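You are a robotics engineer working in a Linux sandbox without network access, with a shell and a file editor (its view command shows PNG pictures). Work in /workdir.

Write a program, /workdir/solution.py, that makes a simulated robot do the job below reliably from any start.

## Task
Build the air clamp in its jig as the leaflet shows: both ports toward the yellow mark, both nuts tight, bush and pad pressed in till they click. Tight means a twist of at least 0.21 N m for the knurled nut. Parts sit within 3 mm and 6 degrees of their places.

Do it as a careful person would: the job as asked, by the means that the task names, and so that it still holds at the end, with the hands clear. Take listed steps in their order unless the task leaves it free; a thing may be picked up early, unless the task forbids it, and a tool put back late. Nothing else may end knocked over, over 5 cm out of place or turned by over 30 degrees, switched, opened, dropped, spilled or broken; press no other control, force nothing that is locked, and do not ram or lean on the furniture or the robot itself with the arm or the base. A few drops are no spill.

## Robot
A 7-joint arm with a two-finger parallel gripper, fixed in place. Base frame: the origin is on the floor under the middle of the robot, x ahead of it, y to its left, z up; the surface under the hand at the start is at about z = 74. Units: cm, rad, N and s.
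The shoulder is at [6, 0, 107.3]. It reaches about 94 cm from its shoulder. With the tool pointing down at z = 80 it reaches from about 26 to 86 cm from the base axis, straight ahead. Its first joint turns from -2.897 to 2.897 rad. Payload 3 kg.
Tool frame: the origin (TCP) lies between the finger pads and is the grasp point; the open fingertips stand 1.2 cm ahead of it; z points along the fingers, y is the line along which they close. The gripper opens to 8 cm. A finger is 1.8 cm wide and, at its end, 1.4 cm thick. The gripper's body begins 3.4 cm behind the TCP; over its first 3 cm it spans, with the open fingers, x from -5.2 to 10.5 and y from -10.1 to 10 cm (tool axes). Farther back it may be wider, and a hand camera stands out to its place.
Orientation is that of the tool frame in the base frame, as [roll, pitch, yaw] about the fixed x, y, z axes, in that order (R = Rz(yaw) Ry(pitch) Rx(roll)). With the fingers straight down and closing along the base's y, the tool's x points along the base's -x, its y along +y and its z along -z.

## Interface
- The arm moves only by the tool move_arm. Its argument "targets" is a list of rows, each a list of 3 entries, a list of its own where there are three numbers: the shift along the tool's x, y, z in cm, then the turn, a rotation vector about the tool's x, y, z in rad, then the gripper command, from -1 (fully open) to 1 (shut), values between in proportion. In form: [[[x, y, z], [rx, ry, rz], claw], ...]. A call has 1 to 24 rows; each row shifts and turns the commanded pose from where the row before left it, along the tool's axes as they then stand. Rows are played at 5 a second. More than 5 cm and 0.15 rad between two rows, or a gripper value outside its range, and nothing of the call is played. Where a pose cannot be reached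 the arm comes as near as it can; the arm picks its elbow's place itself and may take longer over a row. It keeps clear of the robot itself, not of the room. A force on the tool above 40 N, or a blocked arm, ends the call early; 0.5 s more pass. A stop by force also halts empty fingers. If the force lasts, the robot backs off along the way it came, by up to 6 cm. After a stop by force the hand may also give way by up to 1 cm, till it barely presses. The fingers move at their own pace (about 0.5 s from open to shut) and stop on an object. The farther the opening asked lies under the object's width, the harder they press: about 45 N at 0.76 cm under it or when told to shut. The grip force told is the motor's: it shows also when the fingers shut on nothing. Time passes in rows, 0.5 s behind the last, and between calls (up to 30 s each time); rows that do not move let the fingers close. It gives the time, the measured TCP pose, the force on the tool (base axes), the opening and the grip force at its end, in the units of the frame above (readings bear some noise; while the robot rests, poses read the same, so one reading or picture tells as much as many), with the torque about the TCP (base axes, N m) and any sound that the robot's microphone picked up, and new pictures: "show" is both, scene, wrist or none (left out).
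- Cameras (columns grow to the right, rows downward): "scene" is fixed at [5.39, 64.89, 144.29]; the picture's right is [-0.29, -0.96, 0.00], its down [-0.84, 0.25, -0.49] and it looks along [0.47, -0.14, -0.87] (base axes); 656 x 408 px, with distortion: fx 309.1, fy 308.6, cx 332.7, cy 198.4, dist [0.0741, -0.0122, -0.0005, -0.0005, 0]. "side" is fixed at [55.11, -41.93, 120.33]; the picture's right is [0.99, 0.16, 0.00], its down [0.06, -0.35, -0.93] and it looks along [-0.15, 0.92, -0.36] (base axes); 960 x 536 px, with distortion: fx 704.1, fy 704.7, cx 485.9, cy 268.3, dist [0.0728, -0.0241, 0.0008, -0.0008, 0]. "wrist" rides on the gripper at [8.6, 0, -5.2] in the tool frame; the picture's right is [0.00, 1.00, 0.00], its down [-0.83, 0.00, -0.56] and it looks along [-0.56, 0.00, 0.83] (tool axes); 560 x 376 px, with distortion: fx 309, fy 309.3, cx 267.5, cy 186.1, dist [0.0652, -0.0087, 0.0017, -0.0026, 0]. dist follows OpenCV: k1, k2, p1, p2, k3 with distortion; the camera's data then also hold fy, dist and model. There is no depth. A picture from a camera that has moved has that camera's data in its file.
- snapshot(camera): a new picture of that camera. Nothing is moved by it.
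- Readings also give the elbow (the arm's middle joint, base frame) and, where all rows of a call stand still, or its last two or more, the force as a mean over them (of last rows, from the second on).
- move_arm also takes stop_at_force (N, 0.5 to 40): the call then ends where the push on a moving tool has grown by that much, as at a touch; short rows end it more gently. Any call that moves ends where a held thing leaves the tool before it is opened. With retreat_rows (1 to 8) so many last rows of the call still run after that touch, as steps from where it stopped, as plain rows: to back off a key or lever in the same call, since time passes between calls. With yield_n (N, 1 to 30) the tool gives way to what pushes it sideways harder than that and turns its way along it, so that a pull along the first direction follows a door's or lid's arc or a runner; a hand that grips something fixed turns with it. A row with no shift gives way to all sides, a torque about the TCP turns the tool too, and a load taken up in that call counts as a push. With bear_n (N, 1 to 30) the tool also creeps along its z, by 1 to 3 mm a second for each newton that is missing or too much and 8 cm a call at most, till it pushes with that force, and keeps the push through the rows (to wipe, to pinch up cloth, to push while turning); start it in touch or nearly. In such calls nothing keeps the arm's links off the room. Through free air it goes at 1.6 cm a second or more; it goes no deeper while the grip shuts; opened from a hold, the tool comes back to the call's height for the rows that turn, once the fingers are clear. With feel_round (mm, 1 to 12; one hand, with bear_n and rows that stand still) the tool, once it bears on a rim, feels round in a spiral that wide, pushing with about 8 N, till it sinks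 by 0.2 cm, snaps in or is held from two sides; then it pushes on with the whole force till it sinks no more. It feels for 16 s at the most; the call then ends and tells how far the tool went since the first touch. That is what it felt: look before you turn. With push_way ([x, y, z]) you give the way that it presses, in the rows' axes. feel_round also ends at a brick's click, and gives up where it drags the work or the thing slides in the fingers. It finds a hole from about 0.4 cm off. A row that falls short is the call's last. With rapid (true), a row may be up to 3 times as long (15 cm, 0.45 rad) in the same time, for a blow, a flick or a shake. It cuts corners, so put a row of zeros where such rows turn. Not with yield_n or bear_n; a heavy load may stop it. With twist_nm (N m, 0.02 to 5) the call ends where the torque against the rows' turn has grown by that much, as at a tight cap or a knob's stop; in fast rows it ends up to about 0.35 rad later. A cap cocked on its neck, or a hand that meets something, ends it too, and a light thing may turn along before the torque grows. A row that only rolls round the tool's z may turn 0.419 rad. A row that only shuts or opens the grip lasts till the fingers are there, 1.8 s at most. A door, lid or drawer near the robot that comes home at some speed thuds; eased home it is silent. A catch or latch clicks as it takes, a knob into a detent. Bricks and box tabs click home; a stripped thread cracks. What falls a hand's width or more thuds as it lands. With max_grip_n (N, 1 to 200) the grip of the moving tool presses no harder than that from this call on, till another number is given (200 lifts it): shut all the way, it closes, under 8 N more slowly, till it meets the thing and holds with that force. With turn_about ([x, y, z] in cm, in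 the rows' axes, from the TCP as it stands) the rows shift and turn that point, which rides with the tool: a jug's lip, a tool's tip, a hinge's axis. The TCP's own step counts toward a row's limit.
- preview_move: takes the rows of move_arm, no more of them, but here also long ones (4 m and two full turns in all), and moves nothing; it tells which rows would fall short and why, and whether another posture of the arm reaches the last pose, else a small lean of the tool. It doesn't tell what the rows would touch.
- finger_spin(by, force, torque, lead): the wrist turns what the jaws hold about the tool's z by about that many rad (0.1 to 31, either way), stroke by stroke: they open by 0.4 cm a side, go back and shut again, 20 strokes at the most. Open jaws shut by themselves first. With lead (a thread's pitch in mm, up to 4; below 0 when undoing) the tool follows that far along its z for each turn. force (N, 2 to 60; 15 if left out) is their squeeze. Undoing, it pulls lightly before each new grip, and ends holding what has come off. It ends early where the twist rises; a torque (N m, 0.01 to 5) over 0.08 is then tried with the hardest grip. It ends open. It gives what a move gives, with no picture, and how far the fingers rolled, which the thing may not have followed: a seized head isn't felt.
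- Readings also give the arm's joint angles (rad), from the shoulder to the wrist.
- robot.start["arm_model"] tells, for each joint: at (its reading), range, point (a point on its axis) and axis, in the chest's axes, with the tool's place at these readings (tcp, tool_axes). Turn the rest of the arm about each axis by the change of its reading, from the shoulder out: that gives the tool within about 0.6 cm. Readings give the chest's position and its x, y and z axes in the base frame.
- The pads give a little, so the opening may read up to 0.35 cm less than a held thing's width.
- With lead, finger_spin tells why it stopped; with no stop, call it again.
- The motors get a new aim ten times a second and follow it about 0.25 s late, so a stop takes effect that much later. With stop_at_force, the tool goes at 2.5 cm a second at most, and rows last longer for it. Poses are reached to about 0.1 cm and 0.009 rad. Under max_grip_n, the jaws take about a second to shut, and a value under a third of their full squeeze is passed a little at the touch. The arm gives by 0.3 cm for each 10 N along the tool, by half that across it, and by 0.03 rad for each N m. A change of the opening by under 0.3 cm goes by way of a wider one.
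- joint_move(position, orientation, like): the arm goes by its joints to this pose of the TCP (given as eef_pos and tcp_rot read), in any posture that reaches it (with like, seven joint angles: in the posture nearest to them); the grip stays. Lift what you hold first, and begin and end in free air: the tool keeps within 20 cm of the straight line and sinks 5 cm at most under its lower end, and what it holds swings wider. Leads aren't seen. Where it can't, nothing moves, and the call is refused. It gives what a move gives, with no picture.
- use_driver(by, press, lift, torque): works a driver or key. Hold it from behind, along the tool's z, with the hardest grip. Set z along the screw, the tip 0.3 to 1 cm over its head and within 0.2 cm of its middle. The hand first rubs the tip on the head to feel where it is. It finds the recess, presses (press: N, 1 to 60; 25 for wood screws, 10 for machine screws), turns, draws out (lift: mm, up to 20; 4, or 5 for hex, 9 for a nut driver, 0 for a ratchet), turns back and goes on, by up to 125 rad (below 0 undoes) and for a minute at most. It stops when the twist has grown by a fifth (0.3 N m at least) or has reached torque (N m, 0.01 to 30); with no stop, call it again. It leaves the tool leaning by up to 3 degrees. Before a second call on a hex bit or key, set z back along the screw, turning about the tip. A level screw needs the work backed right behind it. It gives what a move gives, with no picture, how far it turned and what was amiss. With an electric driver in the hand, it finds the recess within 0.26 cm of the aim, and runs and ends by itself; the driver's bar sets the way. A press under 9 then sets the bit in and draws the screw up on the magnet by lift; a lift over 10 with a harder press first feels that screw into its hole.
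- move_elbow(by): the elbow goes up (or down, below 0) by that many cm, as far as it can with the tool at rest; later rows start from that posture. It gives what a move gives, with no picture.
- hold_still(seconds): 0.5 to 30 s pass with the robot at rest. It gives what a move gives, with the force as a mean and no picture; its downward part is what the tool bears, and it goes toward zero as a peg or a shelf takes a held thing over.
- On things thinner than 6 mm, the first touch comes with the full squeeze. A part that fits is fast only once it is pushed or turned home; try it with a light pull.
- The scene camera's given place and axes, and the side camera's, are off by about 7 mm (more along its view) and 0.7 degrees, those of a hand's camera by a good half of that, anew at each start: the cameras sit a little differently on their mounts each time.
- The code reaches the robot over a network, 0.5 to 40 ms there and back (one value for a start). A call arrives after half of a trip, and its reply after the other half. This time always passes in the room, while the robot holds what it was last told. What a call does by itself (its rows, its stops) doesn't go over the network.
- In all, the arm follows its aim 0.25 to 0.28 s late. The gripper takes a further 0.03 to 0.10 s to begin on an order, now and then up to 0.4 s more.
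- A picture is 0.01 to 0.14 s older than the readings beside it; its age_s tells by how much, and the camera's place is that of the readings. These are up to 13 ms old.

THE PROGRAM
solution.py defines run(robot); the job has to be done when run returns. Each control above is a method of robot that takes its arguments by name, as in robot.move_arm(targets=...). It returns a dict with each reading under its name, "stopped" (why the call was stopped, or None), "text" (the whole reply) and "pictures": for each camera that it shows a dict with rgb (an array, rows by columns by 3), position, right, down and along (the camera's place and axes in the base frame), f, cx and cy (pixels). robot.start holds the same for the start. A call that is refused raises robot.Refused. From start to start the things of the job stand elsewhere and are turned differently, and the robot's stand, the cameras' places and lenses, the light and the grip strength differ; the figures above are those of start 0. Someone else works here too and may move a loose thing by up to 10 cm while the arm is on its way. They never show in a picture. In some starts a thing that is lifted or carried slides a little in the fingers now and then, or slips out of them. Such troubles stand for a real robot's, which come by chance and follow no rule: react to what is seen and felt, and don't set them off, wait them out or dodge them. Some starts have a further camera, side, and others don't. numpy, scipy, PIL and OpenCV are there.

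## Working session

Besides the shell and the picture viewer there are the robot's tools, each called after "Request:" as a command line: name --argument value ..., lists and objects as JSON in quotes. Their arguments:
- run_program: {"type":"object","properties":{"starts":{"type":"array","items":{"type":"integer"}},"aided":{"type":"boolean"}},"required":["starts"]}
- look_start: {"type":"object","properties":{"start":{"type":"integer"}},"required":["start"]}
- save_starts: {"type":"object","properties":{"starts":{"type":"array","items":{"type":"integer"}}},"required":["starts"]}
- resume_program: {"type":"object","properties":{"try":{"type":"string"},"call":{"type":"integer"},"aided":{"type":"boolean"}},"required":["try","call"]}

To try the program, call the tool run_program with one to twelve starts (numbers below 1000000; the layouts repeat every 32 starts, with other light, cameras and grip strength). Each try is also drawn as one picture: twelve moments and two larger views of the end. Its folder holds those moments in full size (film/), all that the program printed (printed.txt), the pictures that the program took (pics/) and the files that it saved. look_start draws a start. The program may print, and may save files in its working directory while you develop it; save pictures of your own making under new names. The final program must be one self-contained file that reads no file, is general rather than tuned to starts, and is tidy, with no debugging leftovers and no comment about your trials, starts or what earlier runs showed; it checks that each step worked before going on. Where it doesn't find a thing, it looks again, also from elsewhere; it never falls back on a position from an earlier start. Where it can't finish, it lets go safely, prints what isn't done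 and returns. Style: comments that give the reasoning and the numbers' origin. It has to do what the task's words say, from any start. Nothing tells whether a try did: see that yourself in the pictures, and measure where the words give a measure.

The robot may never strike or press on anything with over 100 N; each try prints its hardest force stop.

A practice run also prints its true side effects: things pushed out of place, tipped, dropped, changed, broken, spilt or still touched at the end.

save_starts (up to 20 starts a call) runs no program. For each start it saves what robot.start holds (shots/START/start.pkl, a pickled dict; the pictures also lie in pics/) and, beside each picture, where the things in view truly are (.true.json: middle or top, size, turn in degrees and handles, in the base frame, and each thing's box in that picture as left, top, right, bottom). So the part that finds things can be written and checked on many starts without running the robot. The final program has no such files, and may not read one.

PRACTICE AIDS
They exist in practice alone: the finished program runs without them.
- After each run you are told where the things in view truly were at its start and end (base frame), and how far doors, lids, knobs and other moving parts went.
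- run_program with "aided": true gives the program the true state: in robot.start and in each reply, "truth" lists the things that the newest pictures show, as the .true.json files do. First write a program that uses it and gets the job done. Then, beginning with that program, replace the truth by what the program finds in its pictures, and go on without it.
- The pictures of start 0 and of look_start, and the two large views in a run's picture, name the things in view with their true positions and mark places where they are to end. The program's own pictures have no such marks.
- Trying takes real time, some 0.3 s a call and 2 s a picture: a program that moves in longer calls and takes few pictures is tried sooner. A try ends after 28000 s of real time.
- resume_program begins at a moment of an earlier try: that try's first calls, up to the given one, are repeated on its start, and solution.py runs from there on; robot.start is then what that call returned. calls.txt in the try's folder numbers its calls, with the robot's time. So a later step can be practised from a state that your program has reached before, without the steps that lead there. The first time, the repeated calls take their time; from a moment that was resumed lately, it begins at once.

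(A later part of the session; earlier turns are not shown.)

```bash
cd /workdir; cat src/f_job.py
```

```text
# ------------------------------------------------------------------------------------ handling

KINDS = ["rear block", "front block", "barrel", "piston", "ring", "ring", "spacer", "bush", "nut", "nut",
         "pad", "holder"]
CLEAR_Z = 30.0                  # over the bench: the fingers then pass over leaflet and cabinet
PEGS, PEG_SEAT = (-2.2, 2.2), 1.8            # where the washers lie on their holder


class Worker:
    """Knows where the parts are; fetches, carries and puts them down."""

    def __init__(self, robot):
        self.robot, self.arm = robot, Arm(robot)
        self.bench_z, self.room, self.jig, self.held = BENCH_Z, None, None, None
        self.parts, self.wanted = [], list(KINDS)

    def loose(self, kind):
        return [part for part in self.parts if part.kind == kind and not part.fitted]

    def missing(self):
        kinds = list(self.wanted)
        for part in self.parts:
            if part.kind in kinds:
                kinds.remove(part.kind)
        return kinds

    # ---- looking

    def look(self):
        return self.arm.view(self.held)

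    def look_from(self, tool):
        if self.arm.play(self.arm.swing(tool), look=True):
            raise Trouble("stopped while looking round: " + self.arm.reading["stopped"])
        self.arm.reckon()
        return self.look()

    def over(self, direction, radius, height=33.0):
        """Tipped back by 0.3 rad, the camera looks nearly straight down."""
        place = SHOULDER * (1, 1, 0) + polar(direction, radius) + UP * (self.bench_z + height)
        return Pose(place, tool_axes(direction, -0.3))

    def aimed_at(self, point, twist, lean, distance):
        R = tool_axes(bearing(point) + twist, lean)
        camera = Pose(R=R) @ self.arm.mount.pose
        return Pose(point - distance * camera.R[:, 2] - camera.p, R)

    def overview(self, shift=0.0):
        """Seven overlapping views of the bench round the jig; `shift` gives other standpoints."""
        middle = bearing(self.jig.pose.p) + 0.15 * shift
        return [self.look_from(self.over(middle + turn, radius - 5 * abs(shift))) for turn, radius in
                ((-0.5, 46), (0, 44), (0.5, 46), (0.45, 66), (0.15, 66), (-0.15, 66), (-0.45, 66))]

    def rise(self, height):
        aim = self.arm.aim
        self.arm.play(self.arm.line(aim.shifted(UP * max(self.bench_z + height - aim.p[2], 0.0)), 2.5))

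    def survey(self):
        """Finds the jig, calibrates the camera on it, then finds the parts and the bench's borders."""
        self.rise(36.0)
        start = bearing(self.arm.tool.p)
        for radius, turn in [(r, t) for r in (52, 64, 42) for t in (0.0, 0.5, -0.5, 1.0, -1.0, 1.5, -1.5)]:
            self.jig = find_jig(self.look_from(self.over(start + turn, radius, 36.0)), self.bench_z)
            if self.jig:
                break
        else:
            raise Trouble("the jig was not found")
        self.jig.fitted, self.parts = True, [self.jig]
        views = self.overview()
        # Seen with the hand turned all ways, the jig shows up the error of the camera's mount.
        close = [self.look_from(self.aimed_at(self.jig.pose.p + UP, *how)) for how in
                 ((-1.3, 0.0, 29), (0, -0.35, 26), (1.5, -0.1, 28), (3.0, -0.5, 26), (2.6, 0.05, 30))]
        fit([self.jig], close, freedom=(1, 1, 0.1, 0, 0, 0.2), search=16, radii=(4, 3, 3, 2, 1.5),
            mount_freedom=(0.4,) * 3 + (0.012,) * 3)
        views += close
        for _ in range(3):
            self.find_missing(views)
            fit(self.parts, views, self.parts, freedom=(1, 1, 0.05, 0, 0, 0.2), search=0, radii=(2, 2, 1.5, 1.5),
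                mount_freedom=(0.2,) * 3 + (0.006,) * 3)
            self.parts = [part for part in self.parts if part.fitted or support(part, views, self.parts)[0] > 0.62]
            if not self.missing():
                break
        self.bench_z = float(np.median([part.pose.p[2] for part in self.parts]))
        for part in self.parts:
            part.pose.p[2] = self.bench_z
        self.room = Room(views, self.jig)
        if self.missing():
            self.search()
        for peg in PEGS:
            self.parts.append(Part("washer", Pose()))
            self.parts[-1].peg = peg
            self.wanted.append("washer")
        self.follow_holder()

    def find_missing(self, views):
        self.parts += find_parts(self.missing(), views, Plan(self.jig.pose.p, 50.0, 0.15), self.bench_z, self.parts)

    def follow_holder(self):
        """Black on black, the washers hardly show; they are where their holder's pegs are."""
        for part in self.loose("washer"):
            if part.peg:
                part.pose = self.loose("holder")[0].pose @ standing(part.peg, 0, PEG_SEAT)

    def gone(self, part, views):
        """Whether a loose part's place is in plain view, and the part is not there."""
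        if part.fitted or part.held or part.peg:
            return False
        score, seen = support(part, views, self.parts)
        return seen > 0.7 and score < 0.3

    def search(self, near=None):
        """Looks for what has been moved or dropped: round `near` first, then all over the bench."""
        self.rise(CLEAR_Z)
        for shift in (None, 0.0, 1.0, -1.0)[near is None:]:
            if shift is None:
                radius = np.clip(apart(near, SHOULDER) - 6.0, 38.0, 66.0)
                views = [self.look_from(self.over(bearing(near) + side / radius, radius - back, CLEAR_Z))
                         for side, back in ((-11.0, 0.0), (0.0, 6.0), (11.0, 0.0))]
            else:
                views = self.overview(shift)
            self.parts = [part for part in self.parts if not self.gone(part, views)]
            self.find_missing(views)
            if not self.missing():
                return self.follow_holder()
        raise Trouble("not found: " + ", ".join(self.missing()))

    # ---- moving

    def obstacles(self, without=()):
        """Spheres on everything that stands. The hand comes from above, so it cannot go under an overhang."""
        found = [self.room.spheres]
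        for part in self.parts:
            if not part.held and part not in without:
                drops = np.arange(0.0, max(part.pose.p[2] - self.bench_z, 0.1), 2.5)
                found += [part.spheres(part.pose.shifted(-UP * drop)) for drop in drops]
        return np.vstack(found)

    def travel(self, goal, opening=None):
        """Up, round and down to the goal, no higher than hand and load need to pass everything."""
        arm, spheres = self.arm, self.obstacles()

        def free(tool):
            gap = clearance(tool, 8.0, spheres, self.bench_z)
            if self.held:
                shape = self.held.shape
                body = np.c_[shape.low, shape.high].reshape(1, 6)
                gap = min(gap, box_gap(body, spheres_in(tool @ self.held.pose, spheres, 20.0)))
            return gap > 1.8

        z = max(arm.aim.p[2], goal.p[2])
        while True:
            start, end = (Pose([*pose.p[:2], z], pose.R) for pose in (arm.aim, goal))
            across = arm.swing(end, start)
            if z >= self.bench_z + CLEAR_Z or all(map(free, across)):
                break
            z += 2.0
        stopped = arm.play(arm.line(start, 2.5), rest=1)
        if opening:                                  # only now: lower down the fingers may lack the room
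            arm.set_opening(opening)
        stopped = stopped or arm.play(across + [end] + arm.line(goal, 2.5, end), look=True)
        if stopped:
            raise Mishap("stopped on the way: " + stopped)
        arm.reckon()

    # ---- taking

    def options(self, part, pose, play=None, without=()):
        spheres = self.obstacles([part, *without])
        return grip_options(part, pose, play or GRIPS[part.kind].play, spheres, self.bench_z)

    def make_room(self, part, pose, play=None):
        """The ways to hold the part at `pose`; loose parts that leave it none are first moved aside."""
        options = self.options(part, pose, play)
        if options:
            return options
        movable = [other for other in self.parts if other.kind in GRIPS and not (other.fitted or other is part)]
        tools = [tool for _, tool in sorted(self.options(part, pose, play, movable).values(), key=lambda o: -o[0])]
        if not tools:
            raise Trouble("there is no room for the hand at the " + part.kind)

        def gap(tool, other, there):
            return clearance(tool, GRIPS[part.kind].width + 1.6, other.spheres(there), -np.inf)

        tool = min(tools, key=lambda tool: sum(gap(tool, other, other.pose) < 0.5 for other in movable))
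        for other in movable:
            if gap(tool, other, other.pose) < 0.5:
                self.restage(other, lambda there, _: gap(tool, other, there) > 2.5)
        return self.options(part, pose, play)

    def restage(self, part, suits):
        """Carries a part to the roomiest place for which suits(pose, ways to hold it there) holds."""
        take = self.options(part, part.pose)
        for pose in self.free_places(part):
            there = self.options(part, pose)
            pairs = pairings(take, there)
            if pairs and suits(pose, there):
                self.pick(part, pairs[0][1])
                return self.set_down(pose, pairs[0][2])
        raise Trouble("there is no place to put the " + part.kind)

    def fetch(self, kind, put):
        """Takes a loose part in one of the ways that `put` offers; returns the tool pose for putting it.

        Where no way of holding it suits both places, it is first set down somewhere roomier.
        """
        for _ in range(3):
            takes = [(part, self.options(part, part.pose)) for part in self.loose(kind)]
            choices = [(*pair, part) for part, take in takes for pair in pairings(take, put)[:1]]
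            if choices:
                _, take, tool, part = max(choices, key=lambda choice: choice[0])
                self.pick(part, take)
                return tool
            part, take = max(takes, key=lambda entry: len(entry[1]))
            if take:
                self.restage(part, lambda _, there: any(there[key][0] > put[key][0] - 0.3 for key in put if key in there))
            else:
                self.make_room(part, part.pose)
        raise Trouble("there is no way to carry the " + kind)

    def free_places(self, part):
        """Poses on the bench in easy reach and well inside its borders, the roomiest first."""
        spheres, middle = self.obstacles([part]), bearing(self.jig.pose.p)
        places = [SHOULDER * (1, 1, 0) + polar(middle + turn, radius) + UP * self.bench_z
                  for turn in np.arange(-0.6, 0.61, 0.08) for radius in range(42, 70, 4)]
        room = [min(np.hypot(*(spheres[:, :2] - place[:2]).T).min(), self.room.inset(place) - 2.0, 12.0)
                - 0.03 * apart(place, part.world(self.arm.tool).p) for place in places]
        for k in np.argsort(room)[::-1][:40]:
            for turn in (0.0,) if GRIPS[part.kind].turns is None else (0.0, np.pi, np.pi / 2, -np.pi / 2):
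                yield standing(*places[k], bearing(places[k]) + turn)

    def locate(self, part, views, search):
        """Refits a part that is about to be taken, and makes sure that it is there."""
        shown = self.loose("holder")[0] if part.peg else part
        fit([shown], views, self.parts, search=search)
        if support(shown, views[-1:], self.parts)[0] < 0.35:
            self.parts.remove(shown)
            raise Mishap("the " + shown.kind + " is not where it was")
        self.follow_holder()

    def pick(self, part, tool):
        arm, grip = self.arm, GRIPS[part.kind]
        offset = part.pose.inverse() @ tool
        self.travel(tool.shifted(UP * 7.0), grip.width + 2 * grip.play)
        views = [self.look()]
        self.locate(part, views, 10)
        goal = part.pose @ offset
        if arm.feel(goal, 6.0, look=True):
            if arm.tool.p[2] > goal.p[2] + 0.3:
                raise Mishap("the hand touched something on its way to the " + part.kind)
            offset = offset.shifted(UP * (arm.tool.p[2] - goal.p[2] + 0.05))
        views.append(self.look())
        self.locate(part, views, 0)
        arm.trim(lambda: (part.pose @ offset).p - arm.tool.p, 0.1)
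        arm.claw = 1.0
        arm.play([], rest=3)
        if not -0.45 < arm.opening - grip.width < 0.2:
            arm.set_opening(grip.width + 2 * grip.play)
            arm.play([], rest=3)
            raise Mishap("the fingers missed the " + part.kind)
        part.pose, part.held, part.peg, self.held = arm.tool.inverse() @ part.pose, True, None, part
        arm.play(arm.line(arm.aim.shifted(UP * 3.0), 1.0), look=True)
        self.measure_held(self.look())

    def holding(self):
        return self.arm.opening > GRIPS[self.held.kind].width - 0.6

    def measure_held(self, view):
        """One picture tells little of depth, so the part's height in the grip is kept unless it has slid."""
        part, before = self.held, self.held.pose
        if not self.holding():
            raise Mishap("the " + part.kind + " slipped out")
        fit([part], [view], self.parts, (0.2, 0.2, 0.3, 0.05, 0.05, 0.02), search=14)
        if abs(before.local(part.pose.p)[2]) < 0.25:
            part.pose = before
            fit([part], [view], self.parts, (0.1, 0.1, 0, 0.01, 0.01, 0.01), search=8)
        view.carried = [Part(part.kind, part.world(view.tool))]

    # ---- putting

    def tool_for(self, pose, planned):
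        """The tool pose near the planned one that brings the held part to this pose."""
        part = self.held
        if GRIPS[part.kind].turns is None:           # a round part may be turned any way
            axis = (planned @ part.pose).R[:, 2]
            pose = Pose(pose.p, rotation(np.cross(axis, UP)) @ (planned @ part.pose).R)
        return pose @ part.pose.inverse()

    def height(self):
        return self.held.world(self.arm.tool).p[2]

    def lower(self, z, force=6.0, speed=1.2):
        """Lowers the held part by feel until its underside is at z; True if it touched before."""
        return self.arm.feel(self.arm.aim.shifted(UP * (z - self.height())), force, speed, rest=2)

    def let_go(self, pose, play=0.3):
        """Takes the load off the part, opens the fingers and rises; the part is then at about `pose`."""
        arm, part = self.arm, self.held
        if arm.aim.p[2] < arm.tool.p[2] - 0.12:
            arm.play([Pose([*arm.aim.p[:2], arm.tool.p[2]], arm.aim.R)], rest=1)
        arm.set_opening(GRIPS[part.kind].width + 2 * play)
        arm.play([], rest=2)
        part.pose, part.held, self.held = pose, False, None
        if arm.feel(arm.aim.shifted(UP * 5.0), 10.0, look=True):
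            raise Mishap("the hand caught on something as it left the " + part.kind)

    def set_down(self, pose, planned):
        """Stands the held part on the bench."""
        self.travel(self.tool_for(pose.shifted(UP * 2.0), planned))
        self.measure_held(self.look())
        self.lower(self.bench_z - 0.4, 4.0)
        stands = self.held.world(self.arm.tool)
        self.let_go(standing(*stands.p[:2], self.bench_z, stands.yaw), 0.5)

    def recover(self):
        """After a mishap: empties the hand and finds out anew where things are."""
        arm, part = self.arm, self.held
        near = arm.tool.p
        arm.play([], rest=3)
        if part and self.holding():
            self.rise(arm.tool.p[2] - self.bench_z + 2.0)
            pose = next(self.free_places(part))
            held = part.world(arm.tool)
            turn = standing(0, 0, 0, bearing(pose.p) - bearing(held.p))
            return self.set_down(standing(*pose.p, (turn @ held).yaw), turn @ arm.tool)
        if part:
            self.parts.remove(part)
            self.held = None
        self.search(near)
```

```bash
cd /workdir; cat src/g_build.py src/z_dev.py
```

```text
# ------------------------------------------------------------------------------------ assembly

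PITCH = 0.125                   # of the M8 tie rods
TORQUE = 0.3                    # N m: the 0.21 asked for, and more than three times the sensor's noise
STROKE = 1.95                   # any wider, and a finger would come within 7 mm of the piston rod
SHORT = 0.08                    # a nut is first run down to this gap: twice the error of its height
NUDGES = [(0, 0), (0, 0), (0.08, 0), (-0.08, 0), (0, 0.08), (0, -0.08)]   # about the error of a fit


class Assembly(Worker):
    """The leaflet's steps. The heights of the seats follow from the parts' sizes."""

    def __init__(self, robot):
        super().__init__(robot)
        self.built = {}
        self.wrenches = {}                           # for each nut on its rod: the tool, from the nut, as a stroke begins

    def on(self, part, z, x=0.0):
        """A seat that follows the part as that is measured anew; the ports go toward the mark."""
        return lambda: standing(*part.pose.apply((x, 0, z)), self.jig.pose.yaw)

    def line_up(self, seat, put, entry, mates, nudge):
        """Holds the part 3 mm over the height `entry`, upright on the axis of `seat()`."""
        arm, views = self.arm, []

        def place(gap):
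            return Pose([*(seat().p[:2] + nudge), entry + gap], seat().R)

        for gap in (3.0, 0.3):
            goal = self.tool_for(place(gap), put)
            if not views:
                self.travel(goal)
            elif arm.feel(goal, 6.0, look=True) and self.height() > entry + 0.6:
                raise Mishap("the " + self.held.kind + " touched something above its place")
            views.append(self.look())
            self.measure_held(views[-1])
            for mate in mates:
                fit([mate], views, self.parts, (0.1, 0.1, 0, 0, 0, 0.01), search=0, radii=(3, 2, 1.5))
        arm.trim(lambda: (place(0.0).p - self.held.world(arm.tool).p) * (1, 1, 0), 0.055)

    def insert(self, kind, seat, entry, mates, end=None, slack=0.25, put=None):
        """Fetches a part and lowers it onto its seat, or to the height `end` if it is to slide the rest."""
        goal = seat().p[2] if end is None else end
        put = put or self.make_room(self.loose(kind)[0], Pose([*seat().p[:2], goal], seat().R), 0.25)
        tool = self.fetch(kind, put)
        self.arm.sounds.clear()
        for tries, nudge in enumerate(NUDGES):
            self.line_up(seat, tool, entry, mates, nudge)
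            self.lower(goal - 0.4 * (end is None), 6.0 + min(tries, 3))
            if self.height() < goal + slack:
                return self.held
            self.arm.feel(self.arm.aim.shifted(UP * (entry + 1.0 - self.height())), 15.0)
        raise Mishap("the " + kind + " does not go in")

    def leave(self, seat, play=0.3):
        """Lets go of the part on its seat and checks that it is there."""
        part = self.held
        self.let_go(seat, play)
        self.confirm(part)

    def confirm(self, part):
        """Looks from further sides, and from right above, while the part shows too little to tell."""
        part.fitted, views = True, []
        for twist in (None, 0.6, 2.2):
            if twist:
                self.travel(self.aimed_at(np.r_[part.pose.p[:2], part.top], twist, -0.4, self.jig.top + 29.0 - part.top))
            views.append(self.look())
            fit([part], views, self.parts, (0.1, 0.1, 0.05, 0, 0, 0.02), search=0, radii=(3, 2, 1.5))
            score, seen = support(part, views, self.parts)
            if score > 0.45 and seen > 0.25:
                break
        if score < 0.3:
            self.parts.remove(part)
            raise Mishap("the " + part.kind + " is not in its place")
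        self.built[part.kind] = part

    def press_home(self, seat, straddle):
        """Presses the held part in till it clicks: first in the grip, then with the fingertips."""
        arm, part = self.arm, self.held
        for force in (12.0, 17.0):                   # from about 20 N on the part slides in the fingers
            if not arm.clicked:
                self.lower(self.height() - 0.9, force, 0.5)
        upright = tool_axes(heading_of(arm.aim.R))
        self.let_go(seat)
        if not arm.clicked:
            self.travel(Pose([*seat.p[:2], part.top + TIP + 1.0], upright), straddle)
            for force in (20.0, 32.0):
                if not arm.clicked:
                    arm.feel(Pose([*seat.p[:2], part.top + TIP - 1.2], upright), force, 0.6, rest=2)
            arm.play(arm.line(arm.aim.shifted(UP * 6.0), 1.0))
        if not arm.clicked:
            raise Trouble("the " + part.kind + " does not click in")
        self.confirm(part)

    def stroke(self, nut, angle, step, torque):
        """From open fingers at the nut: grips, turns, opens and turns back.

        finger_spin is of no use here: its strokes of over 2.5 rad swing a finger into the piston rod.
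        Returns how far the nut was turned, and whether the torque stopped it.
        """
        arm, start = self.arm, self.arm.aim
        arm.claw = 1.0
        arm.play([start, start, start.shifted(-0.06 * UP)])          # 2 N keep it on the thread
        if arm.opening < GRIPS["nut"].width - 0.5:
            raise Trouble("a nut has come off its rod")
        before = heading_of(arm.tool.R)
        stopped = arm.roll(angle, step, twist_nm=torque)
        turned = wrap(before - heading_of(arm.tool.R))
        nut.pose.p[2] -= PITCH * turned / (2 * np.pi)
        return turned, bool(stopped)

    def turn_back(self, nut, look=False):
        """Opens the fingers, follows the nut down and turns the hand back for the next stroke."""
        arm, start = self.arm, self.wrenches[nut]
        arm.set_opening(GRIPS["nut"].width + 0.8)
        arm.play([arm.aim, Pose(nut.pose.p + start.p, arm.aim.R)])
        arm.roll(wrap(heading_of(arm.aim.R) - heading_of(start.R)), look=look)

    def run_down(self, seat):
        """Starts the held nut on its thread and runs it down to just short of the washer."""
        arm, nut = self.arm, self.held
        nut.pose, nut.held, self.held = standing(*seat.p[:2], self.height()), False, None
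        self.wrenches[nut] = Pose(arm.tool.p - nut.pose.p, arm.aim.R)
        arm.roll(STROKE, bear_n=3.0)
        for count in range(32):                      # 17 strokes do it if the thread catches at once
            self.turn_back(nut, look=count % 2 == 0)
            if count % 2 == 0:
                view, expected = self.look(), nut.pose.p[2]
                fit([nut], [view], self.parts, (0, 0, 0.2, 0, 0, 0), search=0, radii=(4, 3, 2, 1.5))
                if support(nut, [view], self.parts)[0] < 0.25:
                    self.parts.remove(nut)
                    raise Mishap("the nut has come off the rod")
                if abs(nut.pose.p[2] - expected) < 0.05:             # averaging beats one picture's 0.2 mm
                    nut.pose.p[2] = (nut.pose.p[2] + 2 * expected) / 3
            left = (nut.pose.p[2] - seat.p[2] - SHORT) / PITCH * 2 * np.pi
            if left < 0.3:
                break
            if self.stroke(nut, min(left, STROKE), 0.4, TORQUE / 2)[1] and left > 3 * STROKE:
                raise Trouble("a nut binds on its thread")
        else:
            raise Trouble("a nut does not run down")
        arm.play(arm.line(arm.aim.shifted(UP * 5.0), 1.0), look=True)
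        self.confirm(nut)

    def tighten(self):
        """Goes from nut to nut, a stroke each: one pulled down alone would tip the front block.

        Both are first made snug. They are tight once each meets the full torque straight away.
        """
        arm, nuts = self.arm, [nut for nut in self.wrenches if nut.fitted]
        torque, met = TORQUE / 2, 0
        for visit in range(30):
            nut = nuts[visit % 2]
            start = self.wrenches[nut].shifted(nut.pose.p)
            self.travel(start.shifted(UP * 4.0), GRIPS["nut"].width + 1.0)
            if arm.feel(start, 6.0, rest=1):
                raise Mishap("the hand touched something on its way to a nut")
            arm.trim(lambda: start.p - arm.tool.p, 0.08)
            # The torque rises by 0.5 N m per rad or more, and a stop takes 0.3 s: so, slowly.
            turned, stopped = self.stroke(nut, STROKE * 0.6, 0.05, torque)
            arm.set_opening(GRIPS["nut"].width + 1.0)
            arm.play([arm.aim] * 2 + arm.line(arm.aim.shifted(UP * 5.0), 1.5))
            met = met + 1 if stopped and (torque < TORQUE or turned < 0.2) else 0
            if met == 2 and torque == TORQUE:
                return
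            if met == 2:
                torque, met = TORQUE, 0
        raise Trouble("the nuts do not come tight")

    # ---- the steps

    def rear_block(self):
        seat = self.on(self.jig, PLATE)
        self.insert("rear block", seat, self.jig.top, [])
        self.leave(seat())

    def first_ring(self):
        rear = self.built["rear block"]
        seat = self.on(rear, 2.6)
        self.insert("ring", seat, rear.pose.p[2] + 3.2, [rear])
        self.leave(seat(), 0.2)

    def barrel(self):
        rear = self.built["rear block"]
        seat = self.on(rear, 2.0)
        self.insert("barrel", seat, self.built["ring"].top, [rear])
        self.leave(seat())

    def piston(self):
        barrel = self.built["barrel"]
        seat = self.on(barrel, 1.4)
        self.insert("piston", seat, barrel.top, [barrel])
        self.leave(seat())

    def onto_rod(self, kind, z):
        """The part is led down the piston rod until the palm is 6 mm from the rod's tip."""
        piston = self.built["piston"]
        seat = self.on(piston, z)
        self.insert(kind, seat, piston.top, [piston], piston.top + 0.6 - PALM - TIP - GRIPS[kind].tips)
        self.leave(seat())

    def front_block(self):
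        rear = self.built["rear block"]
        seat = self.on(rear, 9.4)
        self.insert("front block", seat, self.built["piston"].top, [rear])
        self.leave(seat())

    def bush(self):
        piston, front = self.built["piston"], self.built["front block"]
        seat = self.on(piston, front.top - 1.4 - piston.pose.p[2])
        self.insert("bush", seat, piston.top, [piston], slack=0.5)
        self.press_home(seat(), 1.5)

    def washer(self, x):
        """The fingertips reach below the washer, so it is let go 3 mm over the block."""
        rear = self.built["rear block"]
        seat = self.on(rear, 12.0, x)
        self.insert("washer", seat, rear.top, [rear], seat().p[2] + 0.3)
        self.leave(seat())

    def nut(self, x):
        """The hand stands upright, so that its strokes lie evenly about the line of the rods."""
        rear = self.built["rear block"]
        tip = self.on(rear, 13.1, x)
        tools = [GRIPS["nut"].tool(tip(), 0.0, tip().yaw + side + STROKE / 2, 0.0) for side in (0.0, np.pi)]
        tool = min(tools, key=lambda tool: abs(twist_of(tool) - STROKE / 2 - sum(HEADING_RANGE) / 2))
        self.insert("nut", tip, rear.top, [rear], put={0.0: (worth(np.inf), tool)})
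        self.run_down(self.on(rear, 12.4, x)())

    def pad(self):
        piston = self.built["piston"]
        seat = self.on(piston, 11.6)
        self.insert("pad", seat, piston.top, [piston], slack=0.5)
        self.press_home(seat(), 0.6)

    def steps(self):
        return [("rear block", self.rear_block), ("first ring", self.first_ring), ("barrel", self.barrel),
                ("piston", self.piston), ("spacer", partial(self.onto_rod, "spacer", 1.6)),
                ("second ring", partial(self.onto_rod, "ring", 3.6)), ("front block", self.front_block),
                ("bush", self.bush), ("first washer", partial(self.washer, -TIE)),
                ("second washer", partial(self.washer, TIE)), ("first nut", partial(self.nut, -TIE)),
                ("second nut", partial(self.nut, TIE)), ("tightening", self.tighten), ("pad", self.pad)]

    def attempt(self, name, step):
        for left in range(4, -1, -1):
            try:
                return step()
            except Mishap as mishap:
                if not left:
                    raise
                print(f"{name}: {mishap}; trying again.")
                self.recover()


def run(robot):
    job = Assembly(robot)
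    steps = job.steps()
    try:
        job.survey()
        while steps:
            job.attempt(*steps[0])
            steps.pop(0)
        job.rise(CLEAR_Z)
    except Trouble as trouble:
        print(f"Stopped: {trouble}. Not done: {', '.join(name for name, _ in steps)}.")


# ---- development logging (not part of the final program)
import pickle as _pk, traceback as _tb, time as _time, os as _os, glob as _glob
np.set_printoptions(precision=2, suppress=True, linewidth=250)
_LOG = []; _VIEWS = []; _N = [0]; _JOB = []; _STATES = []
_KNOWN = ('t:', 'eef_pos', 'tcp_rot', 'ft_force', 'mean force', 'moment', 'opening', 'grasp_force', 'joint', 'elbow', 'chest')
def _log(*a):
    _LOG.append(' '.join(str(x) for x in a))
def _pp(pose):
    J = _JOB[0].jig
    q = (standing(*J.pose.p[:2], 0, J.pose.yaw).inverse() @ pose) if J else pose
    return '(%.2f %.2f %.2f | yaw %.1f tilt %.1f %.1f)' % (*q.p, np.degrees(q.yaw), *np.degrees(q.R[:2, 2]))
class _Robot:
    def __init__(self, robot):
        self._r = robot; self.start = robot.start; self.Refused = robot.Refused
    def __getattr__(self, name):
        f = getattr(self._r, name)
        def call(**k):
            r = f(**k); _N[0] += 1
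            o = {a: b for a, b in k.items() if a not in ('targets',)}
            if 'eef_pos' in r:
                t = tool_pose(r); extra = ' | '.join(l for l in r['text'].split('\n') if l and not l.startswith(_KNOWN) and 'picture' not in l[:12])
                _log('   #%d t%.0f %s %d %s -> %s F%s %s op %.2f %s' % (_N[0], r['t'], name, len(k.get('targets', ())), o or '', _pp(t)[1:].split('|')[0], np.array(r['ft_force']).round(0), 'h%.2f Mz%.2f' % (wrap(heading_of(t.R) - _JOB[0].jig.pose.yaw), r['moment'][2]) if name != 'move_arm' or 'bear_n' in k or 'twist_nm' in k else '', r['opening'], extra), 'aim%s' % ((_JOB[0].arm.aim.p - t.p) @ _JOB[0].jig.pose.R) if _JOB[0].jig and not r['stopped'] else '')
            else:
                _log('   #%d %s' % (_N[0], name), r['text'][:300])
            return r
        return call
def _dump(j):
    idx = {id(p): k for k, p in enumerate(j.parts)}
    return dict(parts=[(p.kind, p.pose.p.copy(), p.pose.R.copy(), {a: b for a, b in vars(p).items() if a not in ('kind', 'shape', 'pose')}) for p in j.parts],
                built={k: idx.get(id(p)) for k, p in j.built.items()}, wanted=list(j.wanted), bench_z=j.bench_z, claw=j.arm.claw,
                mount=(j.arm.mount.pose.p, j.arm.mount.pose.R), room=j.room and (j.room.z, [(b.p, b.R) for b in j.room.borders], j.room.spheres))
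def _restore(j, s):
    j.parts = []
    for k, p, R, extra in s['parts']:
        j.parts.append(Part(k, Pose(p, R))); vars(j.parts[-1]).update(extra)
    j.jig = j.parts[0]; j.built = {k: j.parts[i] for k, i in s['built'].items()}; j.wanted = s['wanted']; j.bench_z = s['bench_z']
    j.held = next((p for p in j.parts if p.held), None); j.arm.claw = s['claw']; j.arm.mount.pose = Pose(*s['mount'])
    j.room = Room.__new__(Room); j.room.z = s['room'][0]; j.room.borders = [Pose(*b) for b in s['room'][1]]; j.room.spheres = s['room'][2]
def _wrap(cls, name):
    f = getattr(cls, name)
    def w(self, *a, **k):
        _log('>', name, *[x.kind if isinstance(x, Part) else ('%.2f' % x if isinstance(x, float) else x) for x in a if isinstance(x, (Part, str, float))], '@%d' % _N[0] if name == 'attempt' else '')
        if name == 'attempt': _STATES.append((a[0], _N[0], _dump(self)))
        try:
            r = f(self, *a, **k)
        except Trouble as e:
            _log('!!', name, e); raise
        h = self.held
        if h or r is not None:
            _log('<', name, ('held ' + _pp(h.world(self.arm.tool))) if h else '', np.round(r, 2) if isinstance(r, float) or (isinstance(r, tuple) and isinstance(r[0], float)) else (r if isinstance(r, bool) else ''))
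        return r
    setattr(cls, name, w)
for _c in (Worker, Assembly):
    for _n in [n for n in vars(_c) if n in ('attempt', 'search', 'recover', 'pick', 'line_up', 'lower', 'let_go', 'set_down', 'press_home', 'run_down', 'restage', 'tighten', 'confirm', 'overview', 'start_thread', 'right', 'make_room')]:
        _wrap(_c, _n)
_fit = fit
def fit(parts, views, others=(), *a, **k):
    before = [p.pose for p in parts]
    _fit(parts, views, others, *a, **k)
    if _JOB and _JOB[0].room is not None and len(parts) == 1 and any(parts[0] is p for p in _JOB[0].parts):
        p = parts[0]; sc = support(p, views[-1:], others)
        _log('      fit v%d/%d %s %s d%s sup %.2f/%.2f' % (views[-1].n, len(views), p.kind, _pp(p.world(views[-1].tool)), p.pose.p - before[0].p, *sc), ('hand %s' % p.pose.p) if p.held else '')
        _VIEWS[views[-1].n]['fits'].append((p.kind, p.held, p.pose.p, p.pose.R))
_fp = find_parts
def find_parts(kinds, *a, **k):
    r = _fp(kinds, *a, **k)
    _log('      find', kinds if len(kinds) < 5 else len(kinds), '->', [(p.kind, _pp(p.pose)) for p in r] if len(r) < 4 else len(r))
    return r
_look = Worker.look
def _lk(self):
    v = _look(self); v.n = len(_VIEWS)
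    r = {k: x for k, x in self.arm.reading.items() if k != 'truth'}
    _VIEWS.append(dict(reading=r, call=_N[0], fits=[], parts=[(p.kind, p.held, p.pose.p, p.pose.R) for p in self.parts]))
    return v
Worker.look = _lk
_init = Worker.__init__
def _in(self, robot):
    _JOB[:] = [self]; _init(self, robot)
Worker.__init__ = _in
_run = run
RESUME = None
#RESUME#
def run(robot):
    t0 = _time.process_time()
    try:
        if RESUME:
            name, state = RESUME
            robot.start.setdefault('pictures', {})
            _m = Mount.__init__; Mount.__init__ = lambda self, reading: None
            def survey(self):
                _restore(self, state)
            Worker.survey = survey
            _steps = Assembly.steps
            Assembly.steps = lambda self: (lambda s: s[[n for n, _ in s].index(name):])(_steps(self))
        _run(_Robot(robot))
    except Exception:
        _log(_tb.format_exc()); print(_tb.format_exc()[-400:])
    j = _JOB[0]
    _log('cpu %.0f calls %d views %d' % (_time.process_time() - t0, _N[0], len(_VIEWS)))
    open('log.txt', 'w').write('\n'.join(_LOG) + '\n')
    _pk.dump(dict(views=_VIEWS, states=_STATES, mount=(j.arm.mount.pose.p, j.arm.mount.pose.R), jig=(j.jig.pose.p, j.jig.pose.yaw) if j.jig else None), open('log.pkl', 'wb'))
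```

```bash
cd /workdir; cat tmp/nut.sh tmp/lg.sh; for s in 44 45 46 47; do echo == $s; cat runs/015_start$s/printed.txt; grep -n "heard\|attempt\|!!" runs/015_start$s/log.txt | cut -c1-170 | sed 's/move_arm//' | awk '{print}' | head -60; done
```

```text
#!/bin/sh
sed -n '/attempt first nut/,$p' /workdir/runs/$1*/log.txt | grep 'fit v.*nut.*tilt 0.0 0.0\|stopped\|attempt\|!!\|heard\|tighten' | sed 's/   */ /g; s/| yaw.*d\[/d[/; s/move_arm//; s/{.twist_nm.: /tw/; s/stopped in row \([0-9]*\).*/STOP\1/' | cut -c1-130 | awk '/fit v/{printf "z=%s(%s) ", $6, $NF; next} {print}'
#!/bin/sh
# lg.sh RUN from-pattern [to-pattern]
f=$(ls /workdir/runs/$1*/log.txt)
sed -n "/$2/,/${3:-^cpu}/p" $f | grep -v '^[<>] plan\|^< install\|^< line_up\|^< pick\|^> lower' | sed "s/move_arm //; s/{'show': 'wrist'}/L/; s/, 'show': 'wrist'}/ L/; s/{'stop_at_force': /saf/; s/the force on the tool changed by as much as was asked.*/TOUCH/; s/   */ /g; s/\[ /[/g; s/\b0\.\([0-9][0-9]\)/.\1/g" | cut -c1-${W:-170}
== 44
18:> attempt rear block @14
65:> attempt first ring @33
151:> attempt barrel @74
189:> attempt piston @90
227:> attempt spacer @106
269:> attempt second ring @125
307:> attempt front block @140
395:> attempt bush @176
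426:   #190 t467  7 {'stop_at_force': 6.0} -> 0.19 -0.06 88.41  F[-1.  1.  1.]  op 2.52 heard: snap | hardest press of base, trunk or arm so far: 43 N | stops so 
434:> attempt first washer @192
521:> attempt second washer @227
557:> attempt first nut @241
666:> attempt second nut @321
772:> attempt tightening @399
940:> attempt pad @565
984:   #582 t1242  11 {'stop_at_force': 7.0} -> 0.02 -0.00 91.83  F[-1. -2.  5.]  op 2.51 heard: snap | hardest press of base, trunk or arm so far: 43 N | stops s
== 45
pad: the pad is not where it was; trying again.
19:> attempt rear block @14
56:> attempt first ring @31
93:> attempt barrel @46
128:> attempt piston @59
164:> attempt spacer @73
202:> attempt second ring @88
243:> attempt front block @106
327:> attempt bush @138
358:   #152 t402  6 {'stop_at_force': 6.0} -> 0.03 -0.01 88.54  F[-0. -1.  1.]  op 2.42 heard: snap | stopped in row 5: the force on the tool changed by as much a
366:> attempt first washer @154
402:> attempt second washer @168
437:> attempt first nut @181
546:> attempt second nut @262
650:> attempt tightening @338
766:> attempt pad @452
776:!! pick the pad is not where it was
816:   #476 t1067  12 {'stop_at_force': 6.0} -> -0.01 0.05 91.82  F[ 0. -0.  0.]  op 2.48 heard: snap | stopped in row 10: the force on the tool changed by as muc
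== 46
spacer: the spacer is not where it was; trying again.
18:> attempt rear block @14
51:> attempt first ring @27
113:> attempt barrel @54
151:> attempt piston @70
188:> attempt spacer @85
197:!! pick the spacer is not where it was
245:> attempt second ring @110
286:> attempt front block @128
340:> attempt bush @150
370:   #163 t427  5 {'stop_at_force': 6.0} -> 0.06 -0.02 88.46  F[-0.  0.  2.]  op 2.44 heard: snap | stopped in row 5: the force on the tool changed by as much a
378:> attempt first washer @165
416:> attempt second washer @181
456:> attempt first nut @199
570:> attempt second nut @284
708:> attempt tightening @380
797:> attempt pad @467
825:   #478 t1032  12 {'stop_at_force': 6.0} -> 0.07 0.01 91.74  F[-1.  0. -0.]  op 2.50 heard: snap | stopped in row 10: the force on the tool changed by as much
== 47
first nut: stopped on the way: stopped in row 8: the held thing left the tool; the commanded pose is now the measured one; trying again.
second nut: the nut is not where it was; trying again.
second nut: the nut is not where it was; trying again.
second nut: the fingers missed the nut; trying again.
second nut: the fingers missed the nut; trying again.
Stopped: the fingers missed the nut. Not done: second nut, tightening, pad.
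20:> attempt rear block @16
54:> attempt first ring @30
90:> attempt barrel @44
128:> attempt piston @60
164:> attempt spacer @74
207:> attempt second ring @94
245:> attempt front block @109
279:> attempt bush @121
306:   #131 t358  24 {'stop_at_force': 6.0} -> 0.09 -0.03 88.46  F[-1.  0. -0.]  op 2.46 heard: snap aim[ 0.01 -0.03  0.03]
315:> attempt first washer @134
353:> attempt second washer @150
389:> attempt first nut @164
403:!! line_up stopped on the way: stopped in row 8: the held thing left the tool; the commanded pose is now the measured one
531:> attempt second nut @265
539:!! pick the nut is not where it was
554:!! pick the nut is not where it was
571:!! pick the fingers missed the nut
588:!! pick the fingers missed the nut
606:!! pick the fingers missed the nut
607:!! attempt the fingers missed the nut
```

```bash
cd /workdir; sed -n '/attempt tightening/,/attempt pad/p' runs/015_start44/log.txt | grep "twist_nm" | cut -c1-150 | sed 's/move_arm//; s/stopped in row \([0-9]*\).*/STOP\1/'; echo; sed -n '/attempt tightening/,/attempt pad/p' runs/015_start45/log.txt | grep "twist_nm" | cut -c1-150 | sed 's/move_arm//; s/stopped in row \([0-9]*\).*/STOP\1/';  echo; sed -n '/attempt tightening/,/attempt pad/p' runs/015_start46/log.txt | grep "twist_nm" | cut -c1-150 | sed 's/move_arm//; s/stopped in row \([0-9]*\).*/STOP\1/'
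```

```text
   #405 t855  24 {'twist_nm': 0.15} -> -4.48 0.07 89.53  F[-1.  0.  6.] h2.95 Mz0.02 op 2.91 hardest press of base, trunk or arm so far: 43 N 
   #412 t873  24 {'twist_nm': 0.15} -> 4.51 -0.05 89.41  F[-1. -0.  1.] h2.95 Mz0.05 op 2.84 hardest press of base, trunk or arm so far: 43 N 
   #418 t890  24 {'twist_nm': 0.15} -> -4.44 0.04 89.43  F[ 1. -1. -0.] h2.95 Mz0.06 op 2.90 hardest press of base, trunk or arm so far: 43 N 
   #424 t906  24 {'twist_nm': 0.15} -> 4.56 -0.07 89.30  F[ 1. -0.  0.] h2.95 Mz0.01 op 2.90 hardest press of base, trunk or arm so far: 43 N 
   #431 t923  24 {'twist_nm': 0.15} -> -4.42 0.13 89.45  F[-1. -3.  3.] h2.95 Mz-0.01 op 2.85 hardest press of base, trunk or arm so far: 43 N
   #438 t942  24 {'twist_nm': 0.15} -> 4.56 -0.06 89.36  F[-3.  0.  5.] h2.95 Mz0.03 op 2.88 hardest press of base, trunk or arm so far: 43 N 
   #444 t958  24 {'twist_nm': 0.15} -> -4.50 0.08 89.38  F[-2. -0.  1.] h2.95 Mz-0.01 op 2.84 hardest press of base, trunk or arm so far: 43 N
   #453 t978  24 {'twist_nm': 0.15} -> 4.50 -0.04 89.31  F[-1. -2. -1.] h2.95 Mz-0.03 op 2.88 hardest press of base, trunk or arm so far: 43 N
   #459 t994  24 {'twist_nm': 0.15} -> -4.44 0.06 89.42  F[ 0. -2.  4.] h2.95 Mz0.00 op 2.91 hardest press of base, trunk or arm so far: 43 N 
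   #466 t1013  24 {'twist_nm': 0.15} -> 4.49 0.01 89.26  F[-2. -1.  1.] h2.95 Mz-0.03 op 2.85 hardest press of base, trunk or arm so far: 43 N
   #473 t1029  24 {'twist_nm': 0.15} -> -4.51 0.01 89.39  F[ 0. -1. -0.] h-2.71 Mz-0.07 op 2.93 hardest press of base, trunk or arm so far: 43
   #479 t1046  24 {'twist_nm': 0.15} -> 4.55 0.01 89.24  F[2. 1. 0.] h-2.86 Mz-0.05 op 2.85 hardest press of base, trunk or arm so far: 43 N |
   #486 t1061  24 {'twist_nm': 0.3} -> -4.41 0.01 89.31  F[-1.  0. -0.] h-2.56 Mz-0.17 op 2.86 hardest press of base, trunk or arm so far: 43 
   #493 t1077  24 {'twist_nm': 0.3} -> 4.50 -0.01 89.29  F[-1. -0.  1.] h-2.74 Mz-0.10 op 2.85 hardest press of base, trunk or arm so far: 43 
   #504 t1096  24 {'twist_nm': 0.3} -> -4.38 0.06 89.37  F[-1. -2.  0.] h-2.58 Mz-0.09 op 2.88 hardest press of base, trunk or arm so far: 43 
   #511 t1108  24 {'twist_nm': 0.3} -> 4.51 0.05 89.23  F[-1.  0.  0.] h-2.24 Mz-0.15 op 2.86 hardest press of base, trunk or arm so far: 43 N
   #520 t1124  24 {'twist_nm': 0.3} -> -4.47 0.01 89.30  F[-1. -2.  0.] h-2.60 Mz-0.07 op 2.87 hardest press of base, trunk or arm so far: 43 
   #529 t1138  24 {'twist_nm': 0.3} -> 4.41 -0.04 89.23  F[0. 2. 0.] h-2.25 Mz-0.20 op 2.87 hardest press of base, trunk or arm so far: 43 N |
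   #537 t1153  24 {'twist_nm': 0.3} -> -4.59 -0.06 89.30  F[-1. -2.  0.] h-2.64 Mz0.10 op 2.84 hardest press of base, trunk or arm so far: 43 
   #544 t1165  24 {'twist_nm': 0.3} -> 4.43 -0.05 89.25  F[-0.  1.  1.] h-2.29 Mz-0.11 op 2.86 hardest press of base, trunk or arm so far: 43 
   #550 t1177  24 {'twist_nm': 0.3} -> -4.51 -0.01 89.33  F[-0.  2. -1.] h-2.63 Mz-0.07 op 2.86 hardest press of base, trunk or arm so far: 43
   #557 t1189  24 {'twist_nm': 0.3} -> 4.45 0.03 89.24  F[-1.  1.  1.] h-2.29 Mz-0.11 op 2.86 hardest press of base, trunk or arm so far: 43 N
   #564 t1201  24 {'twist_nm': 0.3} -> -4.42 0.05 89.38  F[-2. -1.  0.] h-2.19 Mz-0.08 op 2.93 hardest press of base, trunk or arm so far: 43 

   #344 t756  24 {'twist_nm': 0.15} -> -4.41 0.04 89.39  F[-2.  3.  2.] h2.95 Mz0.03 op 2.92  aim[ 0.08 -0.11  0.11]
   #351 t774  24 {'twist_nm': 0.15} -> 4.46 0.09 89.36  F[-1. -3.  2.] h2.95 Mz0.02 op 2.87  aim[ 0.02 -0.02  0.02]
   #360 t794  24 {'twist_nm': 0.15} -> -4.41 -0.01 89.38  F[-1. -0.  3.] h2.95 Mz0.05 op 2.89  aim[ 0.07  0.06 -0.08]
   #367 t812  24 {'twist_nm': 0.15} -> 4.38 0.06 89.31  F[ 0. -0.  2.] h2.95 Mz0.01 op 2.90  aim[ 0.09  0.1  -0.09]
   #374 t829  24 {'twist_nm': 0.15} -> -4.35 -0.04 89.44  F[-0.  3.  2.] h2.95 Mz0.05 op 2.84  aim[ 0.05  0.02 -0.08]
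   #381 t847  24 {'twist_nm': 0.15} -> 4.33 0.06 89.31  F[ 0. -3. -1.] h2.95 Mz0.01 op 2.95  aim[ 0.02 -0.05 -0.04]
   #388 t864  24 {'twist_nm': 0.15} -> -4.44 0.03 89.36  F[ 0.  1. -1.] h2.95 Mz0.02 op 2.88  aim[ 0.03  0.05 -0.17]
   #395 t882  24 {'twist_nm': 0.15} -> 4.38 -0.03 89.25  F[0. 0. 4.] h2.95 Mz-0.01 op 2.88  aim[ 0.03  0.03 -0.05]
   #402 t900  24 {'twist_nm': 0.15} -> -4.37 0.01 89.38  F[-1. -0.  3.] h2.95 Mz0.03 op 2.91  aim[ 0.11  0.06 -0.12]
   #408 t916  24 {'twist_nm': 0.15} -> 4.40 0.08 89.27  F[-1. -4.  3.] h2.95 Mz-0.02 op 2.84  aim[-0.03 -0.01 -0.05]
   #415 t935  24 {'twist_nm': 0.15} -> -4.33 0.03 89.28  F[-1. -0. -2.] h2.95 Mz-0.02 op 2.90  aim[ 0.06 -0.02  0.16]
   #423 t954  24 {'twist_nm': 0.15} -> 4.40 0.04 89.25  F[0. 0. 0.] h-2.96 Mz-0.04 op 2.84 STOP17
   #429 t966  24 {'twist_nm': 0.15} -> -4.41 0.01 89.31  F[-0. -0.  1.] h-2.21 Mz-0.06 op 2.84 STOP3
   #436 t981  24 {'twist_nm': 0.3} -> 4.62 0.15 89.22  F[-2. -1.  1.] h-2.72 Mz-0.01 op 2.86 STOP13
   #443 t994  24 {'twist_nm': 0.3} -> -4.35 0.01 89.34  F[-1.  0.  1.] h-2.26 Mz-0.14 op 2.86 STOP3
   #451 t1007  24 {'twist_nm': 0.3} -> 4.46 0.12 89.25  F[ 0. -0.  1.] h-2.23 Mz-0.21 op 2.83 STOP3

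   #386 t827  24 {'twist_nm': 0.15} -> -4.49 0.04 89.30  F[-0.  0.  3.] h2.95 Mz0.00 op 2.89  aim[0.1  0.09 0.04]
   #395 t848  24 {'twist_nm': 0.15} -> 4.43 -0.04 89.40  F[ 0.  0. -1.] h2.94 Mz-0.03 op 2.85  aim[0.08 0.03 0.05]
   #403 t867  24 {'twist_nm': 0.15} -> -4.50 0.03 89.29  F[-0.  2.  2.] h2.95 Mz0.03 op 2.88  aim[-0.03 -0.05 -0.08]
   #411 t886  24 {'twist_nm': 0.15} -> 4.54 -0.06 89.40  F[-1. -3.  4.] h2.95 Mz0.02 op 2.94  aim[-0.06 -0.07 -0.16]
   #419 t906  24 {'twist_nm': 0.15} -> -4.46 0.04 89.27  F[ 2. -6.  5.] h2.96 Mz0.03 op 2.85  aim[-0.1  -0.08 -0.08]
   #426 t926  24 {'twist_nm': 0.15} -> 4.57 -0.03 89.39  F[ 0. -1.  0.] h3.10 Mz-0.11 op 2.91 STOP22
   #434 t942  24 {'twist_nm': 0.15} -> -4.41 0.07 89.24  F[-0. -1.  1.] h-2.40 Mz-0.10 op 2.85 STOP6
   #442 t956  24 {'twist_nm': 0.3} -> 4.53 0.02 89.33  F[1. 1. 1.] h-2.38 Mz-0.10 op 2.90 STOP6
   #452 t975  24 {'twist_nm': 0.3} -> -4.42 0.04 89.22  F[-0. -0. -0.] h-2.68 Mz-0.15 op 2.84 STOP12
   #459 t987  24 {'twist_nm': 0.3} -> 4.43 0.00 89.34  F[ 2.  1. -0.] h-2.19 Mz0.02 op 2.87 STOP3
   #466 t999  24 {'twist_nm': 0.3} -> -4.38 0.07 89.26  F[ 0. -1. -1.] h-2.18 Mz-0.09 op 2.83 STOP2
```

```bash
cd /workdir; sed -n 389,425p runs/015_start47/log.txt | cut -c1-260; ls runs/015_start47 runs/015_start47/film
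```

```text
> attempt first nut @164
> pick nut 
   #165 t432 move_arm 2  -> 4.41 0.07 93.31  F[-0. -0. -0.]  op 2.86  aim[-0.07  0.02 -0.01]
   #166 t436 move_arm 14 {'show': 'wrist'} -> 5.66 -15.48 83.00  F[-0. -1.  0.]  op 3.95  aim[-0.06  0.03 -0.03]
      fit v77/1 nut (5.54 -15.48 74.02 | yaw 45.6 tilt 0.0 0.0) d[-0.06  0.02  0.  ] sup 0.91/1.00 
   #167 t440 move_arm 21 {'stop_at_force': 6.0, 'show': 'wrist'} -> 5.56 -15.53 75.95  F[-0.  1. -1.]  op 3.95  aim[-0.01  0.05  0.02]
      fit v78/2 nut (5.55 -15.45 74.02 | yaw 45.6 tilt 0.0 0.0) d[0.02 0.01 0.  ] sup 0.87/1.00 
   #168 t442 move_arm 3  -> 5.56 -15.53 75.93  F[-1. -1.  1.]  op 2.86  aim[-0.01  0.05  0.04]
   #169 t444 move_arm 7 {'show': 'wrist'} -> 5.50 -15.54 78.93  F[ 0.  0. -1.]  op 2.86  aim[0.05 0.06 0.04]
      fit v79/1 nut (5.44 -15.54 77.06 | yaw 45.6 tilt -0.8 1.3) d[ 0.03  0.09 -0.04] sup 0.83/0.77 hand [-0.03  0.04  1.87]
      fit v79/1 nut (5.40 -15.48 77.02 | yaw 45.6 tilt 0.0 0.0) d[-0.05  0.08  0.  ] sup 0.76/0.77 hand [-0.1   0.03  1.92]
< pick held (5.40 -15.48 77.02 | yaw 45.6 tilt 0.0 0.0) 
> line_up 88.23 
   #170 t446 move_arm 8  -> 5.51 -15.64 94.61  F[-0.  0.  1.]  op 0.00 stopped in row 8: the held thing left the tool; the commanded pose is now the measured one 
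!! line_up stopped on the way: stopped in row 8: the held thing left the tool; the commanded pose is now the measured one
> recover 
   #171 t447 move_arm 3  -> 5.53 -15.64 94.60  F[ 1.  0. -0.]  op 0.00  aim[-0.01 -0.    0.01]
> search 
   #172 t449 move_arm 4  -> 5.43 -15.74 104.10  F[ 0. -0.  1.]  op 0.00  aim[ 0.08  0.1  -0.08]
   #173 t452 move_arm 14 {'show': 'wrist'} -> 14.46 -25.23 103.99  F[ 0. -0.  1.]  op 0.00  aim[-0.02 -0.03  0.03]
   #174 t454 move_arm 7 {'show': 'wrist'} -> 2.73 -27.31 103.97  F[-1.  0. -0.]  op 0.00  aim[ 0.04 -0.01  0.05]
   #175 t456 move_arm 7 {'show': 'wrist'} -> -6.85 -20.18 103.99  F[ 0.  0. -0.]  op 0.00  aim[ 0.08 -0.09  0.03]
      find ['nut'] -> [('nut', '(2.77 -19.91 74.02 | yaw 45.1 tilt 0.0 0.0)')]
> pick nut 
   #176 t457 move_arm 2  -> -6.84 -20.19 103.99  F[0. 0. 1.]  op 0.00  aim[ 0.02 -0.02  0.01]
   #177 t463 move_arm 24  -> 26.18 -12.67 83.02  F[ 1. -1. -0.]  op 3.98  aim[-0.11  0.05 -0.05]
   #178 t463 move_arm 1 {'show': 'wrist'} -> 26.19 -12.68 83.03  F[1. 1. 1.]  op 3.98  aim[-0.11  0.06 -0.06]
      fit v83/1 nut (26.01 -12.60 74.02 | yaw 46.9 tilt 0.0 0.0) d[-0.03  0.06  0.  ] sup 0.95/1.00 
   #179 t468 move_arm 21 {'stop_at_force': 6.0, 'show': 'wrist'} -> 26.00 -12.66 75.99  F[0. 0. 0.]  op 3.98  aim[ 0.01  0.06 -0.02]
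      fit v84/2 nut (26.00 -12.56 74.02 | yaw 46.9 tilt 0.0 0.0) d[0.02 0.03 0.  ] sup 0.84/1.00 
   #180 t469 move_arm 3  -> 26.01 -12.51 75.87  F[0. 0. 0.]  op 3.98  aim[ 0.01 -0.01  0.08]
   #181 t470 move_arm 3  -> 25.94 -12.59 75.96  F[0. 0. 0.]  op 3.98  aim[0.07 0.03 0.06]
   #182 t472 move_arm 3  -> 25.95 -12.59 75.95  F[ 0. -0. -1.]  op 2.91  aim[0.06 0.03 0.07]
   #183 t474 move_arm 7 {'show': 'wrist'} -> 25.98 -12.64 78.98  F[-0.  1. -0.]  op 2.91  aim[0.03 0.08 0.04]
      fit v85/1 nut (25.96 -12.70 77.07 | yaw 46.9 tilt -0.4 1.2) d[ 0.06  0.11 -0.02] sup 0.84/0.80 hand [0.05 0.04 1.91]
      fit v85/1 nut (25.95 -12.63 77.05 | yaw 46.9 tilt -0.0 0.2) d[-0.01  0.1   0.  ] sup 0.84/0.80 hand [-0.02  0.03  1.93]
< pick held (25.95 -12.63 77.05 | yaw 46.9 tilt -0.0 0.2) 
runs/015_start47:
calls.txt
film
film.png
log.pkl
log.txt
pics
printed.txt
solution.py

runs/015_start47/film:
00_0s.png
01_26s.png
02_72s.png
03_95s.png
04_127s.png
05_167s.png
06_228s.png
07_285s.png
08_358s.png
09_444s.png
10_578s.png
11_709s.png
```

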